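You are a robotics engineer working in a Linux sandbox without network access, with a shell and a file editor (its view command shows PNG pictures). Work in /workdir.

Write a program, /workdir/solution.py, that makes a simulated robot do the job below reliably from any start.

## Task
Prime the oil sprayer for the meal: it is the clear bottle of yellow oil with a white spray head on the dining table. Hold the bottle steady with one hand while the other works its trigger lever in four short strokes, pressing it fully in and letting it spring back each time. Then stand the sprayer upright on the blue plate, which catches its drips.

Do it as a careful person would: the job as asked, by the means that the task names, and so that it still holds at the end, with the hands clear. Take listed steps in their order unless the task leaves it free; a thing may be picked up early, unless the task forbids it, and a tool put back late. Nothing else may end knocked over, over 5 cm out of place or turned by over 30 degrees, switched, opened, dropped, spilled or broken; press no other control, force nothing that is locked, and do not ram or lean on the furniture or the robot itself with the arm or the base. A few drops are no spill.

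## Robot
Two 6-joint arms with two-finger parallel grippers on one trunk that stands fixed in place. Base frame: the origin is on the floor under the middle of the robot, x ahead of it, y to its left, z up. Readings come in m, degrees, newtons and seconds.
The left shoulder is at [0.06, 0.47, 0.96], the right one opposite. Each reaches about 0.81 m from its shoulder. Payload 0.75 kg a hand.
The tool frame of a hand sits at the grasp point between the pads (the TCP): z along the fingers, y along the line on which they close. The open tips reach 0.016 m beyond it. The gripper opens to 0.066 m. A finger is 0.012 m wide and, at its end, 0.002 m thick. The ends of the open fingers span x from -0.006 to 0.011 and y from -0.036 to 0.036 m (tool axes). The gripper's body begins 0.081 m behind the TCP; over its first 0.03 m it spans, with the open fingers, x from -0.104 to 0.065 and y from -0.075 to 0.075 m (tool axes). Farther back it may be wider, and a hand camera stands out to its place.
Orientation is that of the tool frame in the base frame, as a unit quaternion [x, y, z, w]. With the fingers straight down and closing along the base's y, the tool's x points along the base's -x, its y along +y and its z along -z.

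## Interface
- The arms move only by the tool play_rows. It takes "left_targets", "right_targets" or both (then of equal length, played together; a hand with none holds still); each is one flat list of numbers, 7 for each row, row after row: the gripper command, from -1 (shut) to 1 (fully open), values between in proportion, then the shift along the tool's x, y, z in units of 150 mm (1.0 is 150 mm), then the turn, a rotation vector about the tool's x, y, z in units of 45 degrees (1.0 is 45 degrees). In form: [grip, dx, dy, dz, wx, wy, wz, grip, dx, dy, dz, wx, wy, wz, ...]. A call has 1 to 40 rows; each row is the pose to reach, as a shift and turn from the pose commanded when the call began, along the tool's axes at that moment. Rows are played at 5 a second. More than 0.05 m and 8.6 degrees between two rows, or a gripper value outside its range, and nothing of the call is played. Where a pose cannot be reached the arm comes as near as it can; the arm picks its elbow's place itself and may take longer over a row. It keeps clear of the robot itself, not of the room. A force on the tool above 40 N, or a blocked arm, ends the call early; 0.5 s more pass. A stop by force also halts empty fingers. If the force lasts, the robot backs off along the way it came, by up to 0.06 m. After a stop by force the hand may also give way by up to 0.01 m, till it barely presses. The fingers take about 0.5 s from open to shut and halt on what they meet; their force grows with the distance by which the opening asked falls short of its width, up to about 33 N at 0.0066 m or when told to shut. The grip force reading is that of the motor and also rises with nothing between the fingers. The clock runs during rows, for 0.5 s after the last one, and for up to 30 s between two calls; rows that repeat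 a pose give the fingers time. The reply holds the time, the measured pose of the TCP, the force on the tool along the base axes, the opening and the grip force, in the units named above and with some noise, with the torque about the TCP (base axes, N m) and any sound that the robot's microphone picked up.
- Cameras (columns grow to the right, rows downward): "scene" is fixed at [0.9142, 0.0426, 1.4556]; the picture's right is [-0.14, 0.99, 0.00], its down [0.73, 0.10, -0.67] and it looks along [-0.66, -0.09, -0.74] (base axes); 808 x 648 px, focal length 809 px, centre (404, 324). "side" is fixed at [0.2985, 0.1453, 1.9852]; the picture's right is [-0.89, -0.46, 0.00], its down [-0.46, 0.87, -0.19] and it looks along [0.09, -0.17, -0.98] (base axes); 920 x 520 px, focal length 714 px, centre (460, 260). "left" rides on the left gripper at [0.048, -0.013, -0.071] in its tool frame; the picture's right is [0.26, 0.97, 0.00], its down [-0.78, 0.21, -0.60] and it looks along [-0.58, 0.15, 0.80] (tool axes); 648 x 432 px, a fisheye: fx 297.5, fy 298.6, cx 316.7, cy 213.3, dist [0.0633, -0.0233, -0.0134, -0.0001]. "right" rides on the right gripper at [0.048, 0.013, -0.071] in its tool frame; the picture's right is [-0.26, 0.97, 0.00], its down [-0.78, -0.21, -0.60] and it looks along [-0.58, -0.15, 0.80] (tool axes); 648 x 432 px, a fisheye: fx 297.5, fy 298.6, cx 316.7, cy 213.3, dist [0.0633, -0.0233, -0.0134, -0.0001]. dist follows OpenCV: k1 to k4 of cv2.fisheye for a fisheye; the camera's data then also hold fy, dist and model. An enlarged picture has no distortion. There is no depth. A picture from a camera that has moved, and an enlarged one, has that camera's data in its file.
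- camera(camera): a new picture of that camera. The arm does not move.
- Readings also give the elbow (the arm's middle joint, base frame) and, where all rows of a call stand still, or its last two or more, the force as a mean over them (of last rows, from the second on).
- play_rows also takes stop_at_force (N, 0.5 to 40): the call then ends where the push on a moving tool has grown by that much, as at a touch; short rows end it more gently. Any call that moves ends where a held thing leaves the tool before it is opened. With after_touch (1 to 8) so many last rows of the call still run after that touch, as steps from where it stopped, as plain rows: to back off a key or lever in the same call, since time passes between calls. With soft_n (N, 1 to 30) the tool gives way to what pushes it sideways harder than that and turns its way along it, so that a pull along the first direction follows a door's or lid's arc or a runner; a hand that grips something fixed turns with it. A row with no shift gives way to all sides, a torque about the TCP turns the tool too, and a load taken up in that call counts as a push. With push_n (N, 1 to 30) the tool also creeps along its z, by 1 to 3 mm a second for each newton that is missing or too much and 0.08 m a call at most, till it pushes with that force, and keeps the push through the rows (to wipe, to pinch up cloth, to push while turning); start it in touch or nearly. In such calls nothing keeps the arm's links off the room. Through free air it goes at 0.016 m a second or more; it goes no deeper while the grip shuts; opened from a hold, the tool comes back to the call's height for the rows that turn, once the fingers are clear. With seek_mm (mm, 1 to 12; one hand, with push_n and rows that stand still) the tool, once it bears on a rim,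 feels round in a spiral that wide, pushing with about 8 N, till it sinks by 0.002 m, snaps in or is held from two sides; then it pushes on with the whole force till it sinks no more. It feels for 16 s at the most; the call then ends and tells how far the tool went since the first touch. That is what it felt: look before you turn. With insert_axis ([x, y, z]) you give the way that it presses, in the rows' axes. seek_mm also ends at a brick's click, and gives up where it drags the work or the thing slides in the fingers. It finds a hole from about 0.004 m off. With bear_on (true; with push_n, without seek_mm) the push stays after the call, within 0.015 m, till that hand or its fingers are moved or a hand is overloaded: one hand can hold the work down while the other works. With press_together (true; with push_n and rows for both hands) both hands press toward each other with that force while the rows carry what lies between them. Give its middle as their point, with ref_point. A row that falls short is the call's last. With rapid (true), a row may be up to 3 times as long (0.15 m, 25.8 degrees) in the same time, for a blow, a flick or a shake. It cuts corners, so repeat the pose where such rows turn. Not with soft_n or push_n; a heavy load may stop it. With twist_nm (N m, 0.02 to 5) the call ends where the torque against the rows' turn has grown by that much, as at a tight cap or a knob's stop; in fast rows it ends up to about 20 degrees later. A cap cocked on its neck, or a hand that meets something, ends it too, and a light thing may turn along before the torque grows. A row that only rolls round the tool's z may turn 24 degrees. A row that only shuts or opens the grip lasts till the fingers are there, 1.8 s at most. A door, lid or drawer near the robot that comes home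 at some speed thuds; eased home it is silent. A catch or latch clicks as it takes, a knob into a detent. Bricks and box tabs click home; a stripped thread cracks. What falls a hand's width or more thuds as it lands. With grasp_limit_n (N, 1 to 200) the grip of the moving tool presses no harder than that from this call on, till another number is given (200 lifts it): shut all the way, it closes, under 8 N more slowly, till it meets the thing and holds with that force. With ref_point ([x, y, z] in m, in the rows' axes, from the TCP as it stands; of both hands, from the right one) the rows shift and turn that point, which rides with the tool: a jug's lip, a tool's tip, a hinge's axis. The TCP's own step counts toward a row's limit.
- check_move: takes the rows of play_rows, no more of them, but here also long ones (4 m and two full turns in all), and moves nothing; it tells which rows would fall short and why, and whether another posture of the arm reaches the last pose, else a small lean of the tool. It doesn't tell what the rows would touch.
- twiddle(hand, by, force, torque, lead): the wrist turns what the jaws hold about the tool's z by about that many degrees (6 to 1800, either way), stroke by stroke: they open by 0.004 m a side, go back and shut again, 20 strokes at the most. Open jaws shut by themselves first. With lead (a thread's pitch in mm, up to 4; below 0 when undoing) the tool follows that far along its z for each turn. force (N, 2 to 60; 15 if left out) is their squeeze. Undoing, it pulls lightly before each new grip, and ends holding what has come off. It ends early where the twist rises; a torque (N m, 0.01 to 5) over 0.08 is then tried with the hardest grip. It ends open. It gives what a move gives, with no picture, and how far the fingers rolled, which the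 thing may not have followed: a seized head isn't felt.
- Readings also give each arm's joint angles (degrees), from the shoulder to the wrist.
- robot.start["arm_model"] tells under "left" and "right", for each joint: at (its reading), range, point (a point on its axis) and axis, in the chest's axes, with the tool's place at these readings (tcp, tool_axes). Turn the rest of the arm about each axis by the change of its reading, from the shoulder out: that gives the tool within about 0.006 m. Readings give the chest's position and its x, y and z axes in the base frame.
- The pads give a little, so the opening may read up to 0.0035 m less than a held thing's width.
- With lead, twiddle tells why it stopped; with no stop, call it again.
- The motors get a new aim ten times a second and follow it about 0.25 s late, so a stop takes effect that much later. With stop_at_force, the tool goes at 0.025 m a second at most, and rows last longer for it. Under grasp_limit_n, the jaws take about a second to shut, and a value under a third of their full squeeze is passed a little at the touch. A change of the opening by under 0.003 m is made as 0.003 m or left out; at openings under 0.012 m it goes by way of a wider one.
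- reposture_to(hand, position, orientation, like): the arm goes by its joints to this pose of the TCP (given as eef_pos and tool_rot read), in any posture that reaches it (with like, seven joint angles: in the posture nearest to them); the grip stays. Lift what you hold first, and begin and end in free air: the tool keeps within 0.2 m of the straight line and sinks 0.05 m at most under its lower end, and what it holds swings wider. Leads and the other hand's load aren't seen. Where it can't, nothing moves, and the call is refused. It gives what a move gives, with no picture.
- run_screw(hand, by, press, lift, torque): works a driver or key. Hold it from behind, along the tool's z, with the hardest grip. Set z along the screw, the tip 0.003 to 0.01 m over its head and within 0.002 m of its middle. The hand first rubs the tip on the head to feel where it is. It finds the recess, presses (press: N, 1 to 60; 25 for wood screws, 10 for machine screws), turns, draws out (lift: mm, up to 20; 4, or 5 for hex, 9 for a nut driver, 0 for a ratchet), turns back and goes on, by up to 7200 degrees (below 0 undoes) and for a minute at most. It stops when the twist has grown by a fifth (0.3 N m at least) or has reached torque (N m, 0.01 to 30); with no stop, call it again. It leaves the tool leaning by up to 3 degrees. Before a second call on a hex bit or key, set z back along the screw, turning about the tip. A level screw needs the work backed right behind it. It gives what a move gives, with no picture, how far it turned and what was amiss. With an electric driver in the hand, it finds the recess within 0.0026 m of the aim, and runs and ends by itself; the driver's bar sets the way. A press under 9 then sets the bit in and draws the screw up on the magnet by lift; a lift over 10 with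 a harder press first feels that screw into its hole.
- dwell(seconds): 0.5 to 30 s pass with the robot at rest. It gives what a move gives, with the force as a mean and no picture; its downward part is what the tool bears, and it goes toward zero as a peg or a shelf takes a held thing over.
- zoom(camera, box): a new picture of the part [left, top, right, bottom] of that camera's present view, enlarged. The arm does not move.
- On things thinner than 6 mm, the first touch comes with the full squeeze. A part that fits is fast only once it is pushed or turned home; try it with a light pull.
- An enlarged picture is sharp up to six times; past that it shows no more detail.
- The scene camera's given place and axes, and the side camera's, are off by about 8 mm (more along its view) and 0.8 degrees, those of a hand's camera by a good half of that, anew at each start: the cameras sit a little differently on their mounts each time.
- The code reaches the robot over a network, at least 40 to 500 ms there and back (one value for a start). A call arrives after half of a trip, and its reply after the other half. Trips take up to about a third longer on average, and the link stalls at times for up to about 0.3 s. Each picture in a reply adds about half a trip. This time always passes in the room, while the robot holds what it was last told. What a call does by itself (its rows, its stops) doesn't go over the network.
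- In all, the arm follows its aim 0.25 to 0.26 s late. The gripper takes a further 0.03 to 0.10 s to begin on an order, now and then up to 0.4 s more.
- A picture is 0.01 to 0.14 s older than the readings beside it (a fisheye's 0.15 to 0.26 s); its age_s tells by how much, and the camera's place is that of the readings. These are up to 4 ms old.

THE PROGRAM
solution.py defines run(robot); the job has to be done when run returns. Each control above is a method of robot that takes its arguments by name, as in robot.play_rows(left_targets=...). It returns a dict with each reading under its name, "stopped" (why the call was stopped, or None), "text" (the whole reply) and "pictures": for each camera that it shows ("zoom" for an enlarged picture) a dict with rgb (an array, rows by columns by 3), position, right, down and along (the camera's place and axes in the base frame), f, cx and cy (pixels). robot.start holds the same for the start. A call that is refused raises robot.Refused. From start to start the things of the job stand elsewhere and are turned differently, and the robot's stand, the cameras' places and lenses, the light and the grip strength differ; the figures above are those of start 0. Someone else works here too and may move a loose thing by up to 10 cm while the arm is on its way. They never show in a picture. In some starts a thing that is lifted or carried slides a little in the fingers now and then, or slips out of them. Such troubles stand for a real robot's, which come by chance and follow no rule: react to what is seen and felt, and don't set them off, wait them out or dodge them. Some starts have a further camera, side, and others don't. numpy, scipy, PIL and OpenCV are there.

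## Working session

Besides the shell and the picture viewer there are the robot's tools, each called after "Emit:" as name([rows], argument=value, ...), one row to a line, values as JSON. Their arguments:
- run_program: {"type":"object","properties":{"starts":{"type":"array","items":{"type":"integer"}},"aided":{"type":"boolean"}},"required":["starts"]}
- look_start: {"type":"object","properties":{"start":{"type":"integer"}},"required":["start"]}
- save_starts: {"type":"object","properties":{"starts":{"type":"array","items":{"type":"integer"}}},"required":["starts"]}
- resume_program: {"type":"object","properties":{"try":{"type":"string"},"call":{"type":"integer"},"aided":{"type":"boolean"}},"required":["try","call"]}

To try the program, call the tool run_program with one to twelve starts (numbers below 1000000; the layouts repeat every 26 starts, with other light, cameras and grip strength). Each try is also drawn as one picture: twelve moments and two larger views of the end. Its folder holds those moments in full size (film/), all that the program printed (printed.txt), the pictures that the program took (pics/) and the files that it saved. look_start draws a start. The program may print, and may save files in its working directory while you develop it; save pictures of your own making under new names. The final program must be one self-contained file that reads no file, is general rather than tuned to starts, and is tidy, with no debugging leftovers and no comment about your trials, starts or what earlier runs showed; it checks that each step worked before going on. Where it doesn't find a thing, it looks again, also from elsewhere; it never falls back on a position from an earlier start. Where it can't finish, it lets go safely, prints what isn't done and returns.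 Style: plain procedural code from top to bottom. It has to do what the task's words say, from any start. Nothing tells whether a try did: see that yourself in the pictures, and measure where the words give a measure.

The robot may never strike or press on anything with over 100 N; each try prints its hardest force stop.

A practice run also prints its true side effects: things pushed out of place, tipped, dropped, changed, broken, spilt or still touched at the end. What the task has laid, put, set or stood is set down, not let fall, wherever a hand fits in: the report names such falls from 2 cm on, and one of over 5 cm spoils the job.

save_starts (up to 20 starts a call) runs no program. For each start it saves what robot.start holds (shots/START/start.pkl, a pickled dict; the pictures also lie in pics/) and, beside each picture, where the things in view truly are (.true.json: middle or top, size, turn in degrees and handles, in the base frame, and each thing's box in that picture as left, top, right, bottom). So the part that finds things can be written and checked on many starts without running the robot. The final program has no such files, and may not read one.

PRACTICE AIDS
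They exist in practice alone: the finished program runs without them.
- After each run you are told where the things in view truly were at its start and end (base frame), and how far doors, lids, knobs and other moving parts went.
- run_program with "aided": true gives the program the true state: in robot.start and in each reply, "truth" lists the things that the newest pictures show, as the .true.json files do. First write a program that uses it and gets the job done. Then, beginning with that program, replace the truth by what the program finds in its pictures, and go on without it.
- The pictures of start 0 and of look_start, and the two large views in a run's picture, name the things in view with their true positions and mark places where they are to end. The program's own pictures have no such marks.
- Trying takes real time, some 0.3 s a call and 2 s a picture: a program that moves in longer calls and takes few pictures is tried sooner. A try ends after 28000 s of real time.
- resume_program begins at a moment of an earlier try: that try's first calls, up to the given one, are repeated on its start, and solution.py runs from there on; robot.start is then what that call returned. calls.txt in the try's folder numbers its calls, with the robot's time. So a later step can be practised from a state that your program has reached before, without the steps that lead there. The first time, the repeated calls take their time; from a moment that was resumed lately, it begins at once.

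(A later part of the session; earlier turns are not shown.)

```bash
cd /workdir && ls && cat src/00_head.py && cat src/10_vision.py
```

```text
exp
pics
runs
shots
solution.py
src
start0
tools
import cv2
import numpy as np
from scipy.ndimage import gaussian_filter1d, map_coordinates
from scipy.spatial.transform import Rotation

UP = np.array([0.0, 0.0, 1.0])
TABLE = 0.75
HEAD_RADIUS = 0.0233
PIVOT = np.array([0.0313, 0.0, 0.22])
TRIGGER_RADIUS = 0.005
TRIGGER_LENGTH = 0.054
TRIGGER_SLANT = 20.0
NOZZLE_ANGLES = np.arange(-180, 180, 4)
FINGER = np.array([[-0.0223, 0.0056, -0.04], [-0.0018, 0.0, 0.0178], [0.0079, 0.0, 0.0178],
                   [0.0079, 0.0027, 0.0178], [0.0162, 0.0191, -0.022]])


# ---------------------------------------------------------------- geometry

def unit(v):
    return v / np.linalg.norm(v, axis=-1, keepdims=True)


def turn(axis, degrees):
    return Rotation.from_euler(axis, degrees, degrees=True).as_matrix()


def spin(vector):
    return Rotation.from_rotvec(vector).as_matrix()


def wrap(degrees):
    return (degrees + 180) % 360 - 180


def heading(degrees):
    return np.array([np.cos(np.radians(degrees)), np.sin(np.radians(degrees)), 0.0])


def azimuth(v):
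    return np.degrees(np.arctan2(v[1], v[0]))


def grid(*axes):
    return np.stack(np.meshgrid(*axes, indexing="ij"), -1).reshape(-1, len(axes))


def span(half, step):
    count = round(half / step)
    return np.arange(-count, count + 1) * step


def cylinder(radius, low, high, rounding):
    """Points on an upright cylinder with rounded rims."""
    rings = []
    for a in np.radians([0, 22, 45, 68, 90]):
        r, rise = radius - rounding * (1 - np.cos(a)), rounding * (1 - np.sin(a))
        rings += [(r, low + rise), (r, high - rise)]
    return np.array([r * heading(a) + z * UP for r, z in rings for a in range(0, 360, 10)])


def sprayer_part(name, pressed=0.0):
    """Points on a convex part, in the sprayer's frame: z up from its foot, x along the nozzle."""
    if name == "trigger":
        return PIVOT + ROD @ turn("y", pressed - TRIGGER_SLANT).T
    return PARTS[name]


PARTS = {"oil": cylinder(0.0277, 0.005, 0.095, 0.002),
         "head": cylinder(HEAD_RADIUS, 0.176, 0.240, 0.005),
         "nozzle": grid([0.020, 0.0366], [-0.0105, 0.0105], [0.225, 0.239])}
ROD = cylinder(TRIGGER_RADIUS, -TRIGGER_LENGTH, 0.0, 0.0)[:72]


# ---------------------------------------------------------------- pictures

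def colour_gains(rgb):
    """Gains that take out a camera's colour cast, judged by the greys among wood and floor."""
    pixels = rgb[::4, ::4].reshape(-1, 3).astype(float)
    pixels = pixels[(pixels.min(1) > 20) & (pixels.max(1) < 245)]
    warmth = pixels[:, 0] / pixels[:, 2]
    low, high = np.percentile(warmth, [12, 24])
    greys = pixels[(warmth >= low) & (warmth <= high)]
    return np.clip(np.median(greys[:, 1:2] / greys, axis=0) * [0.97, 1, 1.05], 0.7, 1.4)


def make_view(picture, gains):
    """A picture's camera model together with the colour maps that the fits work on."""
    rgb = cv2.GaussianBlur((picture["rgb"] * gains / 255).astype(np.float32), (0, 0), 0.9)
    red, green, blue = cv2.split(rgb)
    yellow = (np.minimum(red, green) - blue - 0.7 * np.abs(0.9 * red - green)) / (red + 0.04)
    rgb = np.minimum(rgb, 1)
    return {"eye": np.array(picture["position"], float),
            "axes": np.array([picture["right"], picture["down"], picture["along"]], float),
            "focal": np.array([picture["f"], picture.get("fy", picture["f"])]),
            "centre": np.array([picture["cx"], picture["cy"]]),
            "dist": picture["dist"] if picture.get("model") == "fisheye" else None,
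            "size": np.array(rgb.shape[1::-1]),
            "rgb": rgb,
            "lab": cv2.cvtColor(rgb, cv2.COLOR_RGB2Lab),
            "yellow": np.clip((yellow - 0.03) / 0.35, 0, 1),
            "deep yellow": np.clip((yellow - 0.28) / 0.15, 0, 1),
            "screens": []}


def project(view, points):
    local = (points - view["eye"]) @ view["axes"].T
    if view["dist"] is None:
        flat = local[..., :2] / np.maximum(local[..., 2:], 1e-3)
    else:
        radius = np.linalg.norm(local[..., :2], axis=-1, keepdims=True) + 1e-12
        angle = np.minimum(np.arctan2(radius, local[..., 2:]), 1.3)
        bent = angle * np.polyval([*view["dist"][::-1], 1], angle ** 2)
        flat = local[..., :2] / radius * bent
    return view["centre"] + view["focal"] * flat


def read(image, pixels):
    """Bilinear samples of an image at an array of pixels."""
    at = [pixels[..., 1], pixels[..., 0]]
    if image.ndim == 2:
        return map_coordinates(image, at, order=1, mode="nearest")
    return np.stack([read(image[..., c], pixels) for c in range(3)], -1)


def in_sight(view, points, border=3):
    """Which points lie inside the picture and not behind the hand's own fingers."""
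    pixels = project(view, points)
    seen = ((pixels > border) & (pixels < view["size"] - 1 - border)).all(-1)
    if view["dist"] is not None:
        seen &= np.linalg.norm(pixels - view["centre"], axis=-1) < 305
    rays = unit(points - view["eye"])
    for normals in view["screens"]:
        seen &= (rays @ normals.T > 0.012).any(-1)
    return seen


def edge_profiles(view, points, outward, reach, cue):
    """Edge strength (0 to 1) at each whole pixel along the outward normals of outline points."""
    pixels = project(view, points)
    normals = unit(project(view, points + 1e-4 * outward) - pixels)
    line = pixels[:, None] + np.arange(-reach - 1, reach + 2)[:, None] * normals[:, None]
    sideways = normals[:, None, ::-1] * [1.5, -1.5]
    values = sum(read(view[cue], line + k * sideways) for k in (-1, 0, 1)) / 3
    drop = values[:, :-2] - values[:, 2:]
    if cue == "yellow":
        strength = np.maximum(drop, 0) / 0.15 * np.clip(2 - 2 * values[:, 2:], 0, 1)
    else:
        strength = np.linalg.norm(drop, axis=-1) / 4.0
    return pixels, normals, strength ** 2 / (1 + strength ** 2), strength


def match_scores(view, points, outward, cue, moved, blur):
    """Summed edge strength for several displaced copies (first axis of moved) of an outline."""
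    pixels = project(view, points)
    normals = unit(project(view, points + 1e-4 * outward) - pixels)
    offsets = np.round(((project(view, moved) - pixels) * normals).sum(-1)).astype(int)
    reach = min(np.abs(offsets).max(), 200) + 3
    edges = gaussian_filter1d(edge_profiles(view, points, outward, reach, cue)[2], blur, axis=1)
    found = edges[np.arange(len(points)), np.clip(offsets + reach, 0, 2 * reach)]
    return (found * in_sight(view, moved)).sum(-1)


def snap(view, outlines, place, values, mean, spread, widths):
    """Adjust values so that the placed outlines lie on the picture's edges.

    outlines(values) lists (name, cue, points, outward) and place(name, points, values) carries
    them into the view's frame; mean and spread hold the values where the picture says little.
    """
    values, spread = np.array(values, float), np.array(spread, float)
    for width in widths:
        targets = []
        for name, cue, points, outward in outlines(values):
            here = place(name, points, values)
            reach = int(2 * width) + 2
            pixels, normals, edges, raw = edge_profiles(
                view, here, place(name, points + outward, values) - here, reach, cue)
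            near = np.exp(-0.5 * (np.arange(-reach, reach + 1) / width) ** 2)
            peaks = np.zeros_like(edges)
            peaks[:, 1:-1] = (raw[:, 1:-1] >= raw[:, 2:]) & (raw[:, 1:-1] > raw[:, :-2])
            best = np.clip((peaks * edges * near).argmax(1), 1, 2 * reach - 1)
            rows = np.arange(len(best))
            before, top, after = raw[rows, best - 1], raw[rows, best], raw[rows, best + 1]
            fine = np.clip((after - before) / np.maximum(2 * (2 * top - before - after), 1e-6), -.5, .5)
            targets.append((name, points, pixels + (best - reach + fine)[:, None] * normals, normals,
                            (peaks * edges)[rows, best] * in_sight(view, here)))
        if not targets:
            return values, {}

        def misses(v):
            return [((project(view, place(name, points, v)) - goal) * normals).sum(-1)
                    for name, points, goal, normals, _ in targets]

        strength = np.concatenate([target[4] for target in targets])
        miss = np.concatenate(misses(values))
        slope = np.stack([(np.concatenate(misses(values + 1e-3 * step)) - miss) * 1e3
                          for step in np.diag(spread)], 1)
        change = np.zeros(len(values))
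        for softness in (width, width / 2, width / 3):
            weight = strength / (1 + ((miss + slope @ change) / softness) ** 2) / 4
            change = np.linalg.solve(slope.T @ (slope * weight[:, None]) + np.eye(len(values)),
                                     (mean - values) / spread - slope.T @ (weight * miss))
        values = values + change * spread
    return values, {target[0]: float(np.mean(target[4] * (np.abs(miss) < 1.5)))
                    for target, miss in zip(targets, misses(values))}


# ---------------------------------------------------------------- the hand cameras

def finger_edges(opening, eye):
    """For each finger, the three edges that outline it to the hand camera, with outward normals."""
    fingers = []
    for side in (-1, 1):
        corners = (FINGER + [0, opening / 2, 0]) * [1, side, 1]
        edges = []
        for a, b in ((corners[0], corners[1]), (corners[1], corners[2]), (corners[3], corners[4])):
            normal = unit(np.cross(a - eye, b - eye))
            edges.append((a, b, normal * np.sign(normal @ (eye - corners.mean(0)))))
        fingers.append(edges)
    return fingers


def calibrate_mount(view, tcp, tool, opening):
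    """Where a hand camera truly sits in its tool frame, from the outline of the open fingers."""
    eye, axes = (view["eye"] - tcp) @ tool, view["axes"] @ tool
    view = dict(view, eye=eye, axes=axes)
    edges = sum(finger_edges(opening, eye), [])
    along = [np.linspace(0.1, 0.9, 4 + int(300 * np.linalg.norm(b - a))) for a, b, _ in edges]
    points = np.array([a + t * (b - a) for (a, b, _), ts in zip(edges, along) for t in ts])
    outward = np.array([normal for (_, _, normal), ts in zip(edges, along) for _ in ts])
    shifts = grid(*[span(0.012, 0.0012)] * 3)
    scores = match_scores(view, points, outward, "lab", points + shifts[:, None], 1.5)
    values, quality = snap(view, lambda v: [("fingers", "lab", points, outward)],
                           lambda _, p, v: eye + (p - eye) @ spin(v[3:]).T + v[:3],
                           [*shifts[scores.argmax()], 0, 0, 0], np.zeros(6),
                           [0.004] * 3 + [0.006] * 3, [4, 3, 2, 2])
    twist = spin(values[3:])
    return {"eye": eye - values[:3] @ twist, "axes": axes @ twist, "quality": quality["fingers"]}


def mounted(view, mount, tcp, tool, opening):
    """A hand camera's view, placed by its calibrated mount in the frame of that arm's readings."""
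    screens = [np.array([tool @ normal for _, _, normal in edges])
               for edges in finger_edges(opening, mount["eye"])]
    return dict(view, eye=tcp + tool @ mount["eye"], axes=mount["axes"] @ tool.T, screens=screens)


# ---------------------------------------------------------------- finding the sprayer

def outline(cloud, eye, count):
    """Evenly spaced points on the outline of a convex cloud seen from eye, with outward normals."""
    rays = cloud - eye
    forward = unit(rays.mean(0))
    across = np.linalg.svd(forward[None])[2][1:]
    flat = rays @ across.T / (rays @ forward)[:, None]
    hull = cv2.convexHull(flat.astype(np.float32) * 1000, returnPoints=False).ravel()
    hull = np.append(hull, hull[0])
    arc = np.append(0, np.cumsum(np.linalg.norm(np.diff(flat[hull], axis=0), axis=1)))
    at = (np.arange(count) + 0.5) / count * arc[-1]
    points = np.stack([np.interp(at, arc, cloud[hull, k]) for k in range(3)], 1)
    normals = unit(np.cross(np.diff(cloud[hull], axis=0)[np.searchsorted(arc, at) - 1], points - eye))
    return points, normals * np.sign(normals @ -forward)[:, None]


def part_outline(name, eye, pressed=0.0):
    """The outline of a part that the head leaves visible, all in the sprayer's frame."""
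    count = {"oil": 90, "head": 70, "nozzle": 20, "trigger": 44}[name]
    points, outward = outline(sprayer_part(name, pressed), eye, count)
    if name == "head":
        return points, outward
    path = points[:, None] + unit(eye - points)[:, None] * np.arange(0, 0.2, 0.004)[:, None]
    covered = (np.hypot(path[..., 0], path[..., 1]) < HEAD_RADIUS + 0.001) \
        & (path[..., 2] > 0.135) & (path[..., 2] < 0.239)
    free = ~covered.any(1)
    return points[free], outward[free]


def placed_outline(view, pose, name):
    points, outward = part_outline(name, (view["eye"] - pose["foot"]) @ pose["axes"], pose["pressed"])
    return pose["foot"] + points @ pose["axes"].T, outward @ pose["axes"].T


def upright(foot, nozzle=0.0):
    return {"foot": np.array(foot, float), "axes": turn("z", nozzle), "pressed": 0.0}


def refine_sprayer(view, pose, names, spread, widths):
    """Snap the named parts to the picture. spread: position (m), lean, nozzle, trigger (degrees)."""
    middle = 0.09 * UP

    def posed(v):
        axes = pose["axes"] @ spin([v[3], v[4], 0]) @ turn("z", v[5])
        return dict(pose, foot=pose["foot"] + (pose["axes"] - axes) @ middle + v[:3], axes=axes,
                    pressed=pose["pressed"] + v[6])

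    def outlines(v):
        now = posed(v)
        found = []
        for name in names:
            points, outward = part_outline(name, (view["eye"] - now["foot"]) @ now["axes"], now["pressed"])
            seen = in_sight(view, now["foot"] + points @ now["axes"].T)
            points, outward = points[seen], outward[seen]
            if name == "trigger":
                back = turn("y", now["pressed"])
                points, outward = PIVOT + (points - PIVOT) @ back, outward @ back
            if len(points) > 3:
                found.append((name, "yellow" if name == "oil" else "lab", points, outward))
        return found

    def place(name, points, v):
        now = posed(v)
        if name == "trigger":
            points = PIVOT + (points - PIVOT) @ turn("y", now["pressed"]).T
        return now["foot"] + points @ now["axes"].T

    position, lean, nozzle, trigger = spread
    values, quality = snap(view, outlines, place, np.zeros(7), np.zeros(7),
                           [position] * 3 + [np.radians(lean)] * 2 + [nozzle, trigger], widths)
    return dict(posed(values), quality=quality)


def align_oil(view, pose, reach):
    """Shift a pose, by up to reach, to where the oil's outline meets yellow edges."""
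    forward = unit(pose["foot"] + 0.07 * pose["axes"][:, 2] - view["eye"])
    across = unit(np.cross(pose["axes"][:, 2], forward))
    frame = np.array([across, np.cross(forward, across), forward])
    for half, steps in ((reach, 16), (reach / 4, 8)):
        points, outward = placed_outline(view, pose, "oil")
        shifts = grid(span(half, half / steps), span(half, half / steps), span(half, 2 * half / steps)) @ frame
        rim, core = points[::3] + 0.007 * outward[::3], points[::3] - 0.005 * outward[::3]
        contrast = 0
        for ring, sign in ((core, 1), (rim, -1)):
            moved = ring + shifts[:, None]
            oily = 2 * read(view["yellow"], project(view, moved)) - 1
            contrast = contrast + (np.where(sign > 0, oily, -0.5 - 0.5 * oily) * in_sight(view, moved)).sum(1)
        pose = dict(pose, foot=pose["foot"] + shifts[(contrast - 0.5 * np.linalg.norm(shifts, axis=1) / half).argmax()])
    return pose


def align_head(view, pose):
    """Lean a pose about the oil so that the head's outline, too, lies on edges."""
    middle = pose["foot"] + 0.07 * pose["axes"][:, 2]
    leans = Rotation.from_rotvec(np.radians(grid(span(7, 0.7), span(7, 0.7), [0])) @ pose["axes"].T).as_matrix()
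    scores = 0
    for name, cue in (("oil", "yellow"), ("head", "lab")):
        points, outward = placed_outline(view, pose, name)
        if len(points):
            moved = middle + (points - middle) @ leans.transpose(0, 2, 1)
            scores = scores + match_scores(view, points, outward, cue, moved, 1.5)
    lean = leans[np.argmax(scores)]
    return dict(pose, foot=middle + lean @ (pose["foot"] - middle), axes=lean @ pose["axes"])


def fit_sprayer(view, pose, reach):
    """The bottle's axis in one picture, starting from a pose that may be off by up to reach."""
    pose = align_oil(view, pose, reach)
    pose = refine_sprayer(view, pose, ["oil"], (0.01, 3, 1, 1), [6, 4, 3])
    pose = align_head(view, pose)
    return refine_sprayer(view, pose, ["oil", "head"], (0.01, 4, 1, 1), [4, 3, 2, 2])


def nozzle_scores(view, pose):
    """How well the picture supports each of NOZZLE_ANGLES as the nozzle's azimuth."""
    face = pose["foot"] + np.linspace(0.18, 0.23, 8)[:, None] * pose["axes"][:, 2]
    white = np.median(read(view["lab"], project(view, face)), axis=0)
    blur = max(1.0, 0.001 * view["focal"][0] / np.linalg.norm(face[0] - view["eye"]))
    reach = int(3 * blur)
    near = np.exp(-0.5 * (np.arange(-reach, reach + 1) / (1.5 * blur)) ** 2)
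    scores = np.zeros(len(NOZZLE_ANGLES))
    for k, angle in enumerate(NOZZLE_ANGLES):
        turned = dict(pose, axes=pose["axes"] @ turn("z", angle - azimuth(pose["axes"][:, 0])))
        for name in ("nozzle", "trigger"):
            points, outward = placed_outline(view, turned, name)
            seen = in_sight(view, points)
            points, outward = points[seen], outward[seen]
            if len(points):
                edges = (edge_profiles(view, points, outward, reach, "lab")[2] * near).max(1)
                colour = read(view["lab"], project(view, points - 0.003 * outward)) - white
                alike = np.exp(-0.5 * ((colour / [25, 8, 10]) ** 2).sum(1))
                scores[k] += (edges * alike - 0.3).sum()
    return scores


def search_sprayer(view):
    """The spot on the table that looks most like yellow oil under a white head, and its score."""
    feet = grid(np.arange(0.2, 0.9, 0.006), np.arange(-0.5, 0.5, 0.006), [TABLE])
    across = unit(np.cross(UP, feet - view["eye"]))
    oil = view["deep yellow"]
    lab = view["lab"]
    tint = np.hypot(lab[..., 1], lab[..., 2]) / (lab[..., 0] + 1)
    white = np.clip((lab[..., 0] - 35) / 25, 0, 1) * np.clip((0.42 - tint) / 0.15, 0, 1)

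    def share(image, sideways, heights):
        spots = grid(sideways, heights)
        points = feet[:, None] + spots[:, :1] * across[:, None] + spots[:, 1:] * UP
        seen = in_sight(view, points)
        return (read(image, project(view, points)) * seen).sum(1) / np.maximum(seen.sum(1), len(spots) / 2)

    body = share(oil, [-0.02, 0, 0.02], [0.01, 0.04, 0.07, 0.09])
    beside = share(oil, [-0.035, 0.035], [0.02, 0.05, 0.08]) + 0.5 * share(oil, [-0.015, 0.015], [0.135, 0.15])
    head = share(white, [-0.015, 0, 0.015], [0.18, 0.205, 0.23])
    around = share(white, [-0.032, 0.032], [0.19, 0.22]) + share(white, [-0.01, 0.01], [0.275])
    scores = (body - 0.8 * beside) * (0.3 + 0.7 * head - 0.1 * around)
    return feet[scores.argmax()], scores.max()
```

```bash
cd /workdir && cat exp/lib.py && cat exp/lib2.py && cat tools/common.py && ls exp runs
```

```text
import numpy as np, pickle, cv2
from scipy.spatial.transform import Rotation as Rot
SIGN={'left':-1,'right':1}
SH={'left':np.array([0.06,0.47,0.96]),'right':np.array([0.06,-0.47,0.96])}
def Rz(a): a=np.radians(a); return np.array([[np.cos(a),-np.sin(a),0],[np.sin(a),np.cos(a),0],[0,0,1]])
def Ry(a): a=np.radians(a); return np.array([[np.cos(a),0,np.sin(a)],[0,1,0],[-np.sin(a),0,np.cos(a)]])
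def aim(az,pitch,roll=0): return Rz(az)@Ry(90+pitch)@Rz(roll)
def fk(h,q):
    s=SIGN[h]; A=Rz(s*q[0]); e=SH[h]+A@Ry(q[1])@[0.06,0,0.3]; F=A@Ry(q[1]+q[3]); w=e+F@[0,0,0.3]
    R=F@Rz(s*q[4])@Ry(q[5])@Rz(s*q[6]); return w+0.2*R[:,2],R
def ik(h,p,R):
    s=SIGN[h]; w=p-0.2*R[:,2]-SH[h]; d=np.linalg.norm(w); L=np.hypot(.06,.3)
    if d>L+0.3: return None
    az=np.degrees(np.arctan2(w[1],w[0])); th=np.degrees(np.arctan2(np.hypot(w[0],w[1]),w[2]))
    up=th-np.degrees(np.arccos((L*L+d*d-.09)/(2*L*d))); fo=th+np.degrees(np.arccos((.09+d*d-L*L)/(.6*d)))
    q2=up-11.31; M=(Rz(az)@Ry(fo)).T@R
    out=[]
    for sg in (1,-1):
        q6=sg*np.degrees(np.arccos(np.clip(M[2,2],-1,1))); q5=np.degrees(np.arctan2(sg*M[1,2],sg*M[0,2])); q7=np.degrees(np.arctan2(sg*M[2,1],-sg*M[2,0]))
        out.append(np.array([s*az,q2,0,fo-q2,s*q5,q6,s*q7]))
    return min(out,key=lambda q:abs(q[4]))
class Bot:
    def __init__(s,robot): s.r=robot; s.last=robot.start; s.grip={'left':1,'right':1}; s.log=[]
    def call(s,name,**k):
        rep=getattr(s.r,name)(**k)
        if 'left_eef_pos' in rep: s.last=rep
        if rep.get('stopped'): print('STOPPED',name,rep['stopped'])
        s.log.append((name,k,{a:b for a,b in rep.items() if a!='pictures'}))
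        s.truth={t['name']:t for t in rep.get('truth',[])}
        return rep
    def pose(s,h): return np.array(s.last[h+'_eef_pos']),Rot.from_quat(s.last[h+'_tool_rot']).as_matrix()
    def rows(s,h,dp,dR=None,n=None,step=0.03,grip=None,hold=1):
        p,R=s.pose(h); rv=np.zeros(3) if dR is None else R.T@Rot.from_matrix(dR).as_rotvec(); d=R.T@np.array(dp,float)
        n=n or max(1,int(np.ceil(max(np.linalg.norm(d)/step,np.degrees(np.linalg.norm(rv))/6))))
        if grip is not None: s.grip[h]=grip
        out=[]
        for k in list(range(1,n+1))+[n]*hold: out+=[s.grip[h],*(d*k/n/0.15),*(np.degrees(rv)*k/n/45)]
        return [float(x) for x in out]
    def shift(s,h,dp,dR=None,n=None,step=0.03,grip=None,hold=1,**k): return s.call('play_rows',**{h+'_targets':s.rows(h,dp,dR,n,step,grip,hold)},**k)
    def move(s,h,p,R=None,it=1,**k):
        for _ in range(it):
            p0,R0=s.pose(h); rep=s.shift(h,p-p0,None if R is None else R@R0.T,**k)
            p0,R0=s.pose(h); print(' move',h,'err mm',np.round((p0-p)*1e3,1),'deg',None if R is None else np.round(np.degrees(Rot.from_matrix(R0@R.T).as_rotvec()),1),'F',s.last[h+'_force'],'t',s.last['t'])
        return rep
    def repost(s,h,p,R):
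        q=ik(h,p,R); print('ik',np.round(q,1))
        rep=s.call('reposture_to',hand=h,position=[float(x) for x in p],orientation=[float(x) for x in Rot.from_matrix(R).as_quat()],like=[float(x) for x in q])
        p0,R0=s.pose(h); print(' repost',h,'err mm',np.round((p0-p)*1e3,1),np.round(np.degrees(Rot.from_matrix(R0@R.T).as_rotvec()),1),s.last[h+'_joint angles'],'t',s.last['t'])
    def sprayer(s):
        o=s.truth['oil sprayer']; g=s.truth['oil sprayer trigger']; a=np.radians(o['yaw'])
        return np.array([o['centre'][0]+0.004*np.cos(a),o['centre'][1]+0.004*np.sin(a),o['foot_top_z'][0]]),o['yaw']+180
    def show(s,tag=''):
        o=s.truth.get('oil sprayer',{}); g=s.truth.get('oil sprayer trigger',{})
        print(tag,'t',s.last['t'],'spr',o.get('centre'),'yaw',o.get('yaw'),'tilt',o.get('tilt'),'trig',g.get('now'),'| L',s.last['left_eef_pos'],s.last['left_force'],s.last['left_opening'],'| R',s.last['right_eef_pos'],s.last['right_force'],s.last['right_opening'],s.last['right_gripper_force'])
def setup(robot):
    b=Bot(robot); b.call('dwell',seconds=0.5); b.mount={}; b.gains={}
    for h in('left','right'):
        pic=b.call('camera',camera=h)['pictures'][h] if not pic_ok(robot,h) else robot.start['pictures'][h]
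        b.gains[h]=colour_gains(pic['rgb']); b.mount[h]=calibrate_mount(make_view(pic,b.gains[h]),*b.pose(h),b.last[h+'_opening']); print(h,b.mount[h]['eye'],b.mount[h]['quality'])
    return b
def pic_ok(robot,h): return False
def look(b,h):
    pic=b.call('camera',camera=h)['pictures'][h]; return mounted(make_view(pic,b.gains[h]),b.mount[h],*b.pose(h),b.last[h+'_opening'])
def rel(b,h,p,z=0.115):
    t,R=b.pose(h); return np.round((p['foot']+z*p['axes'][:,2]-t)@R*1e3,1),np.round(np.degrees(p['axes'][:,2]@R),1)
def servo_grasp(b,h,az,pitch=15,H=0.115,deep=0.0):
    P,taz=b.sprayer(); R=aim(az,pitch); hd=heading(az); G=P+H*UP
    b.repost(h,G-0.12*hd+[0,0,0.15],R); b.move(h,G-0.12*hd,R)
    p=upright(P,taz)
    for so,reach in((0.07,0.04),(0.04,0.012),(0.04,0.008),(-deep,0.008)):
        v=look(b,h); p=fit_sprayer(v,p,reach); print('fit',rel(b,h,p,H),np.round(p['foot'],4),np.round(np.degrees(p['axes'][:2,2]),1),p['quality'])
        L=spin(np.cross(UP,p['axes'][:,2])); b.move(h,p['foot']+L@(H*UP-so*hd),L@R if so>0.02 else None,it=2 if so>0.02 else 1,step=0.01)
    v=look(b,h); p=fit_sprayer(v,p,0.008); print('fit',rel(b,h,p,H),p['quality']); b.show('in')
    b.shift(h,[0,0,0],grip=-1,hold=4); b.show('closed')
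    v=look(b,h); p=fit_sprayer(v,p,0.008); print('fit',rel(b,h,p,H),p['quality'])
    return p
def inhand(b,h,p):
    v=look(b,h); p=fit_sprayer(v,p,0.008); ns=nozzle_scores(v,p); a=NOZZLE_ANGLES[ns.argmax()]; p['axes']=p['axes']@turn('z',a-azimuth(p['axes'][:,0]))
    p=refine_sprayer(v,p,['oil','head','nozzle','trigger'],(0.003,1,5,.01),[4,3,2]); print('inhand',rel(b,h,p),a,ns.max(),azimuth(p['axes'][:,0]),p['quality']); return p
import pickle,json,numpy as np,cv2,glob,os
def load_start(i):
    s=pickle.load(open(f'/workdir/shots/{i}/start.pkl','rb')); t={}
    for c in s['pictures']:
        for th in json.load(open(f'/workdir/shots/{i}/pics/000_{c}.true.json'))['things']: t[th['name']]=th
    return s,t
def load_pic(path):
    p=json.load(open(path[:-4]+'.json')); p={k:(np.array(v) if isinstance(v,list) else v) for k,v in p.items()}
    p['rgb']=cv2.imread(path)[:,:,::-1].copy(); return p
def proj(p,X):
    d=np.asarray(X,float)-p['position']; x,y,z=d@p['right'],d@p['down'],d@p['along']
    if p.get('model')=='fisheye':
        r=np.hypot(x,y)+1e-12; t=np.arctan2(r,z); k=p['dist']; td=t*(1+k[0]*t**2+k[1]*t**4+k[2]*t**6+k[3]*t**8)
        return np.stack([p['cx']+p['f']*td*x/r,p['cy']+p['fy']*td*y/r],-1)
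    z=np.maximum(z,1e-3)
    return np.stack([p['cx']+p['f']*x/z,p['cy']+p.get('fy',p['f'])*y/z],-1)
def montage(ims,cols,path):
    h,w=ims[0].shape[:2]; ims=[cv2.resize(i,(w,h)) if i.shape[:2]!=(h,w) else i for i in ims]
    while len(ims)%cols: ims.append(np.zeros_like(ims[0]))
    cv2.imwrite(path,np.vstack([np.hstack(ims[r:r+cols]) for r in range(0,len(ims),cols)]))
def wire(im,pic,O,taz,R=np.eye(3),col=(0,0,255),s=1):
    a=np.radians(taz); n=np.array([np.cos(a),np.sin(a),0]); m=np.array([-n[1],n[0],0]); th=np.linspace(0,2*np.pi,60)
    def dr(P): cv2.polylines(im,[np.round(((proj(pic,O+P@R.T)+0.5)*s-0.5)*8).astype(np.int32)],False,col,1,cv2.LINE_AA,3)
    for r,z in ((0.027,0.006),(0.027,0.095),(0.0225,0.135),(0.0235,0.172),(0.0235,0.232)): dr(np.stack([r*np.cos(th),r*np.sin(th),0*th+z],1))
    for seg in ([(0.031,0,0.22),(0.046,0,0.18),(0.051,0,0.166)],[(0,.009,.24),(.038,.009,.24),(.038,-.009,.24),(0,-.009,.24)]): dr(np.array([q[0]*n+q[1]*m+[0,0,q[2]] for q in seg]))
def load_src(*names):
    import types
    m=types.ModuleType('sol'); files=sorted(glob.glob('/workdir/src/*.py'))
    src=''.join(open(f).read() for f in files if not names or any(n in f for n in names)); open('/tmp/_sol.py','w').write(src); exec(compile(src,'/tmp/_sol.py','exec'),m.__dict__); return m
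def draw(S,view,pose,names=('oil','head','nozzle','trigger'),s=1,im=None):
    if im is None: im=cv2.resize((view['rgb'][:,:,::-1]*255).astype(np.uint8),None,fx=s,fy=s,interpolation=cv2.INTER_CUBIC)
    for n in names:
        P,_=S.placed_outline(view,pose,n)
        if len(P):
            for uv,ok in zip(S.project(view,P),S.in_sight(view,P)): cv2.circle(im,tuple(np.round(((uv+0.5)*s-0.5)*8).astype(int).tolist()),8,(0,0,255) if ok else (255,0,0),-1,cv2.LINE_AA,3)
    return im
def true_foot(t):
    o=t['oil sprayer']; a=np.radians(o['yaw']); return np.array([o['centre'][0]+0.004*np.cos(a),o['centre'][1]+0.004*np.sin(a),o['foot_top_z'][0]]),(o['yaw']+360)%360-180
exp:
e1.py
e2.py
e3.py
e4.py
lib.py
lib2.py

runs:
003_start15
004_start0
005_start0
006_start0
007_start0
```

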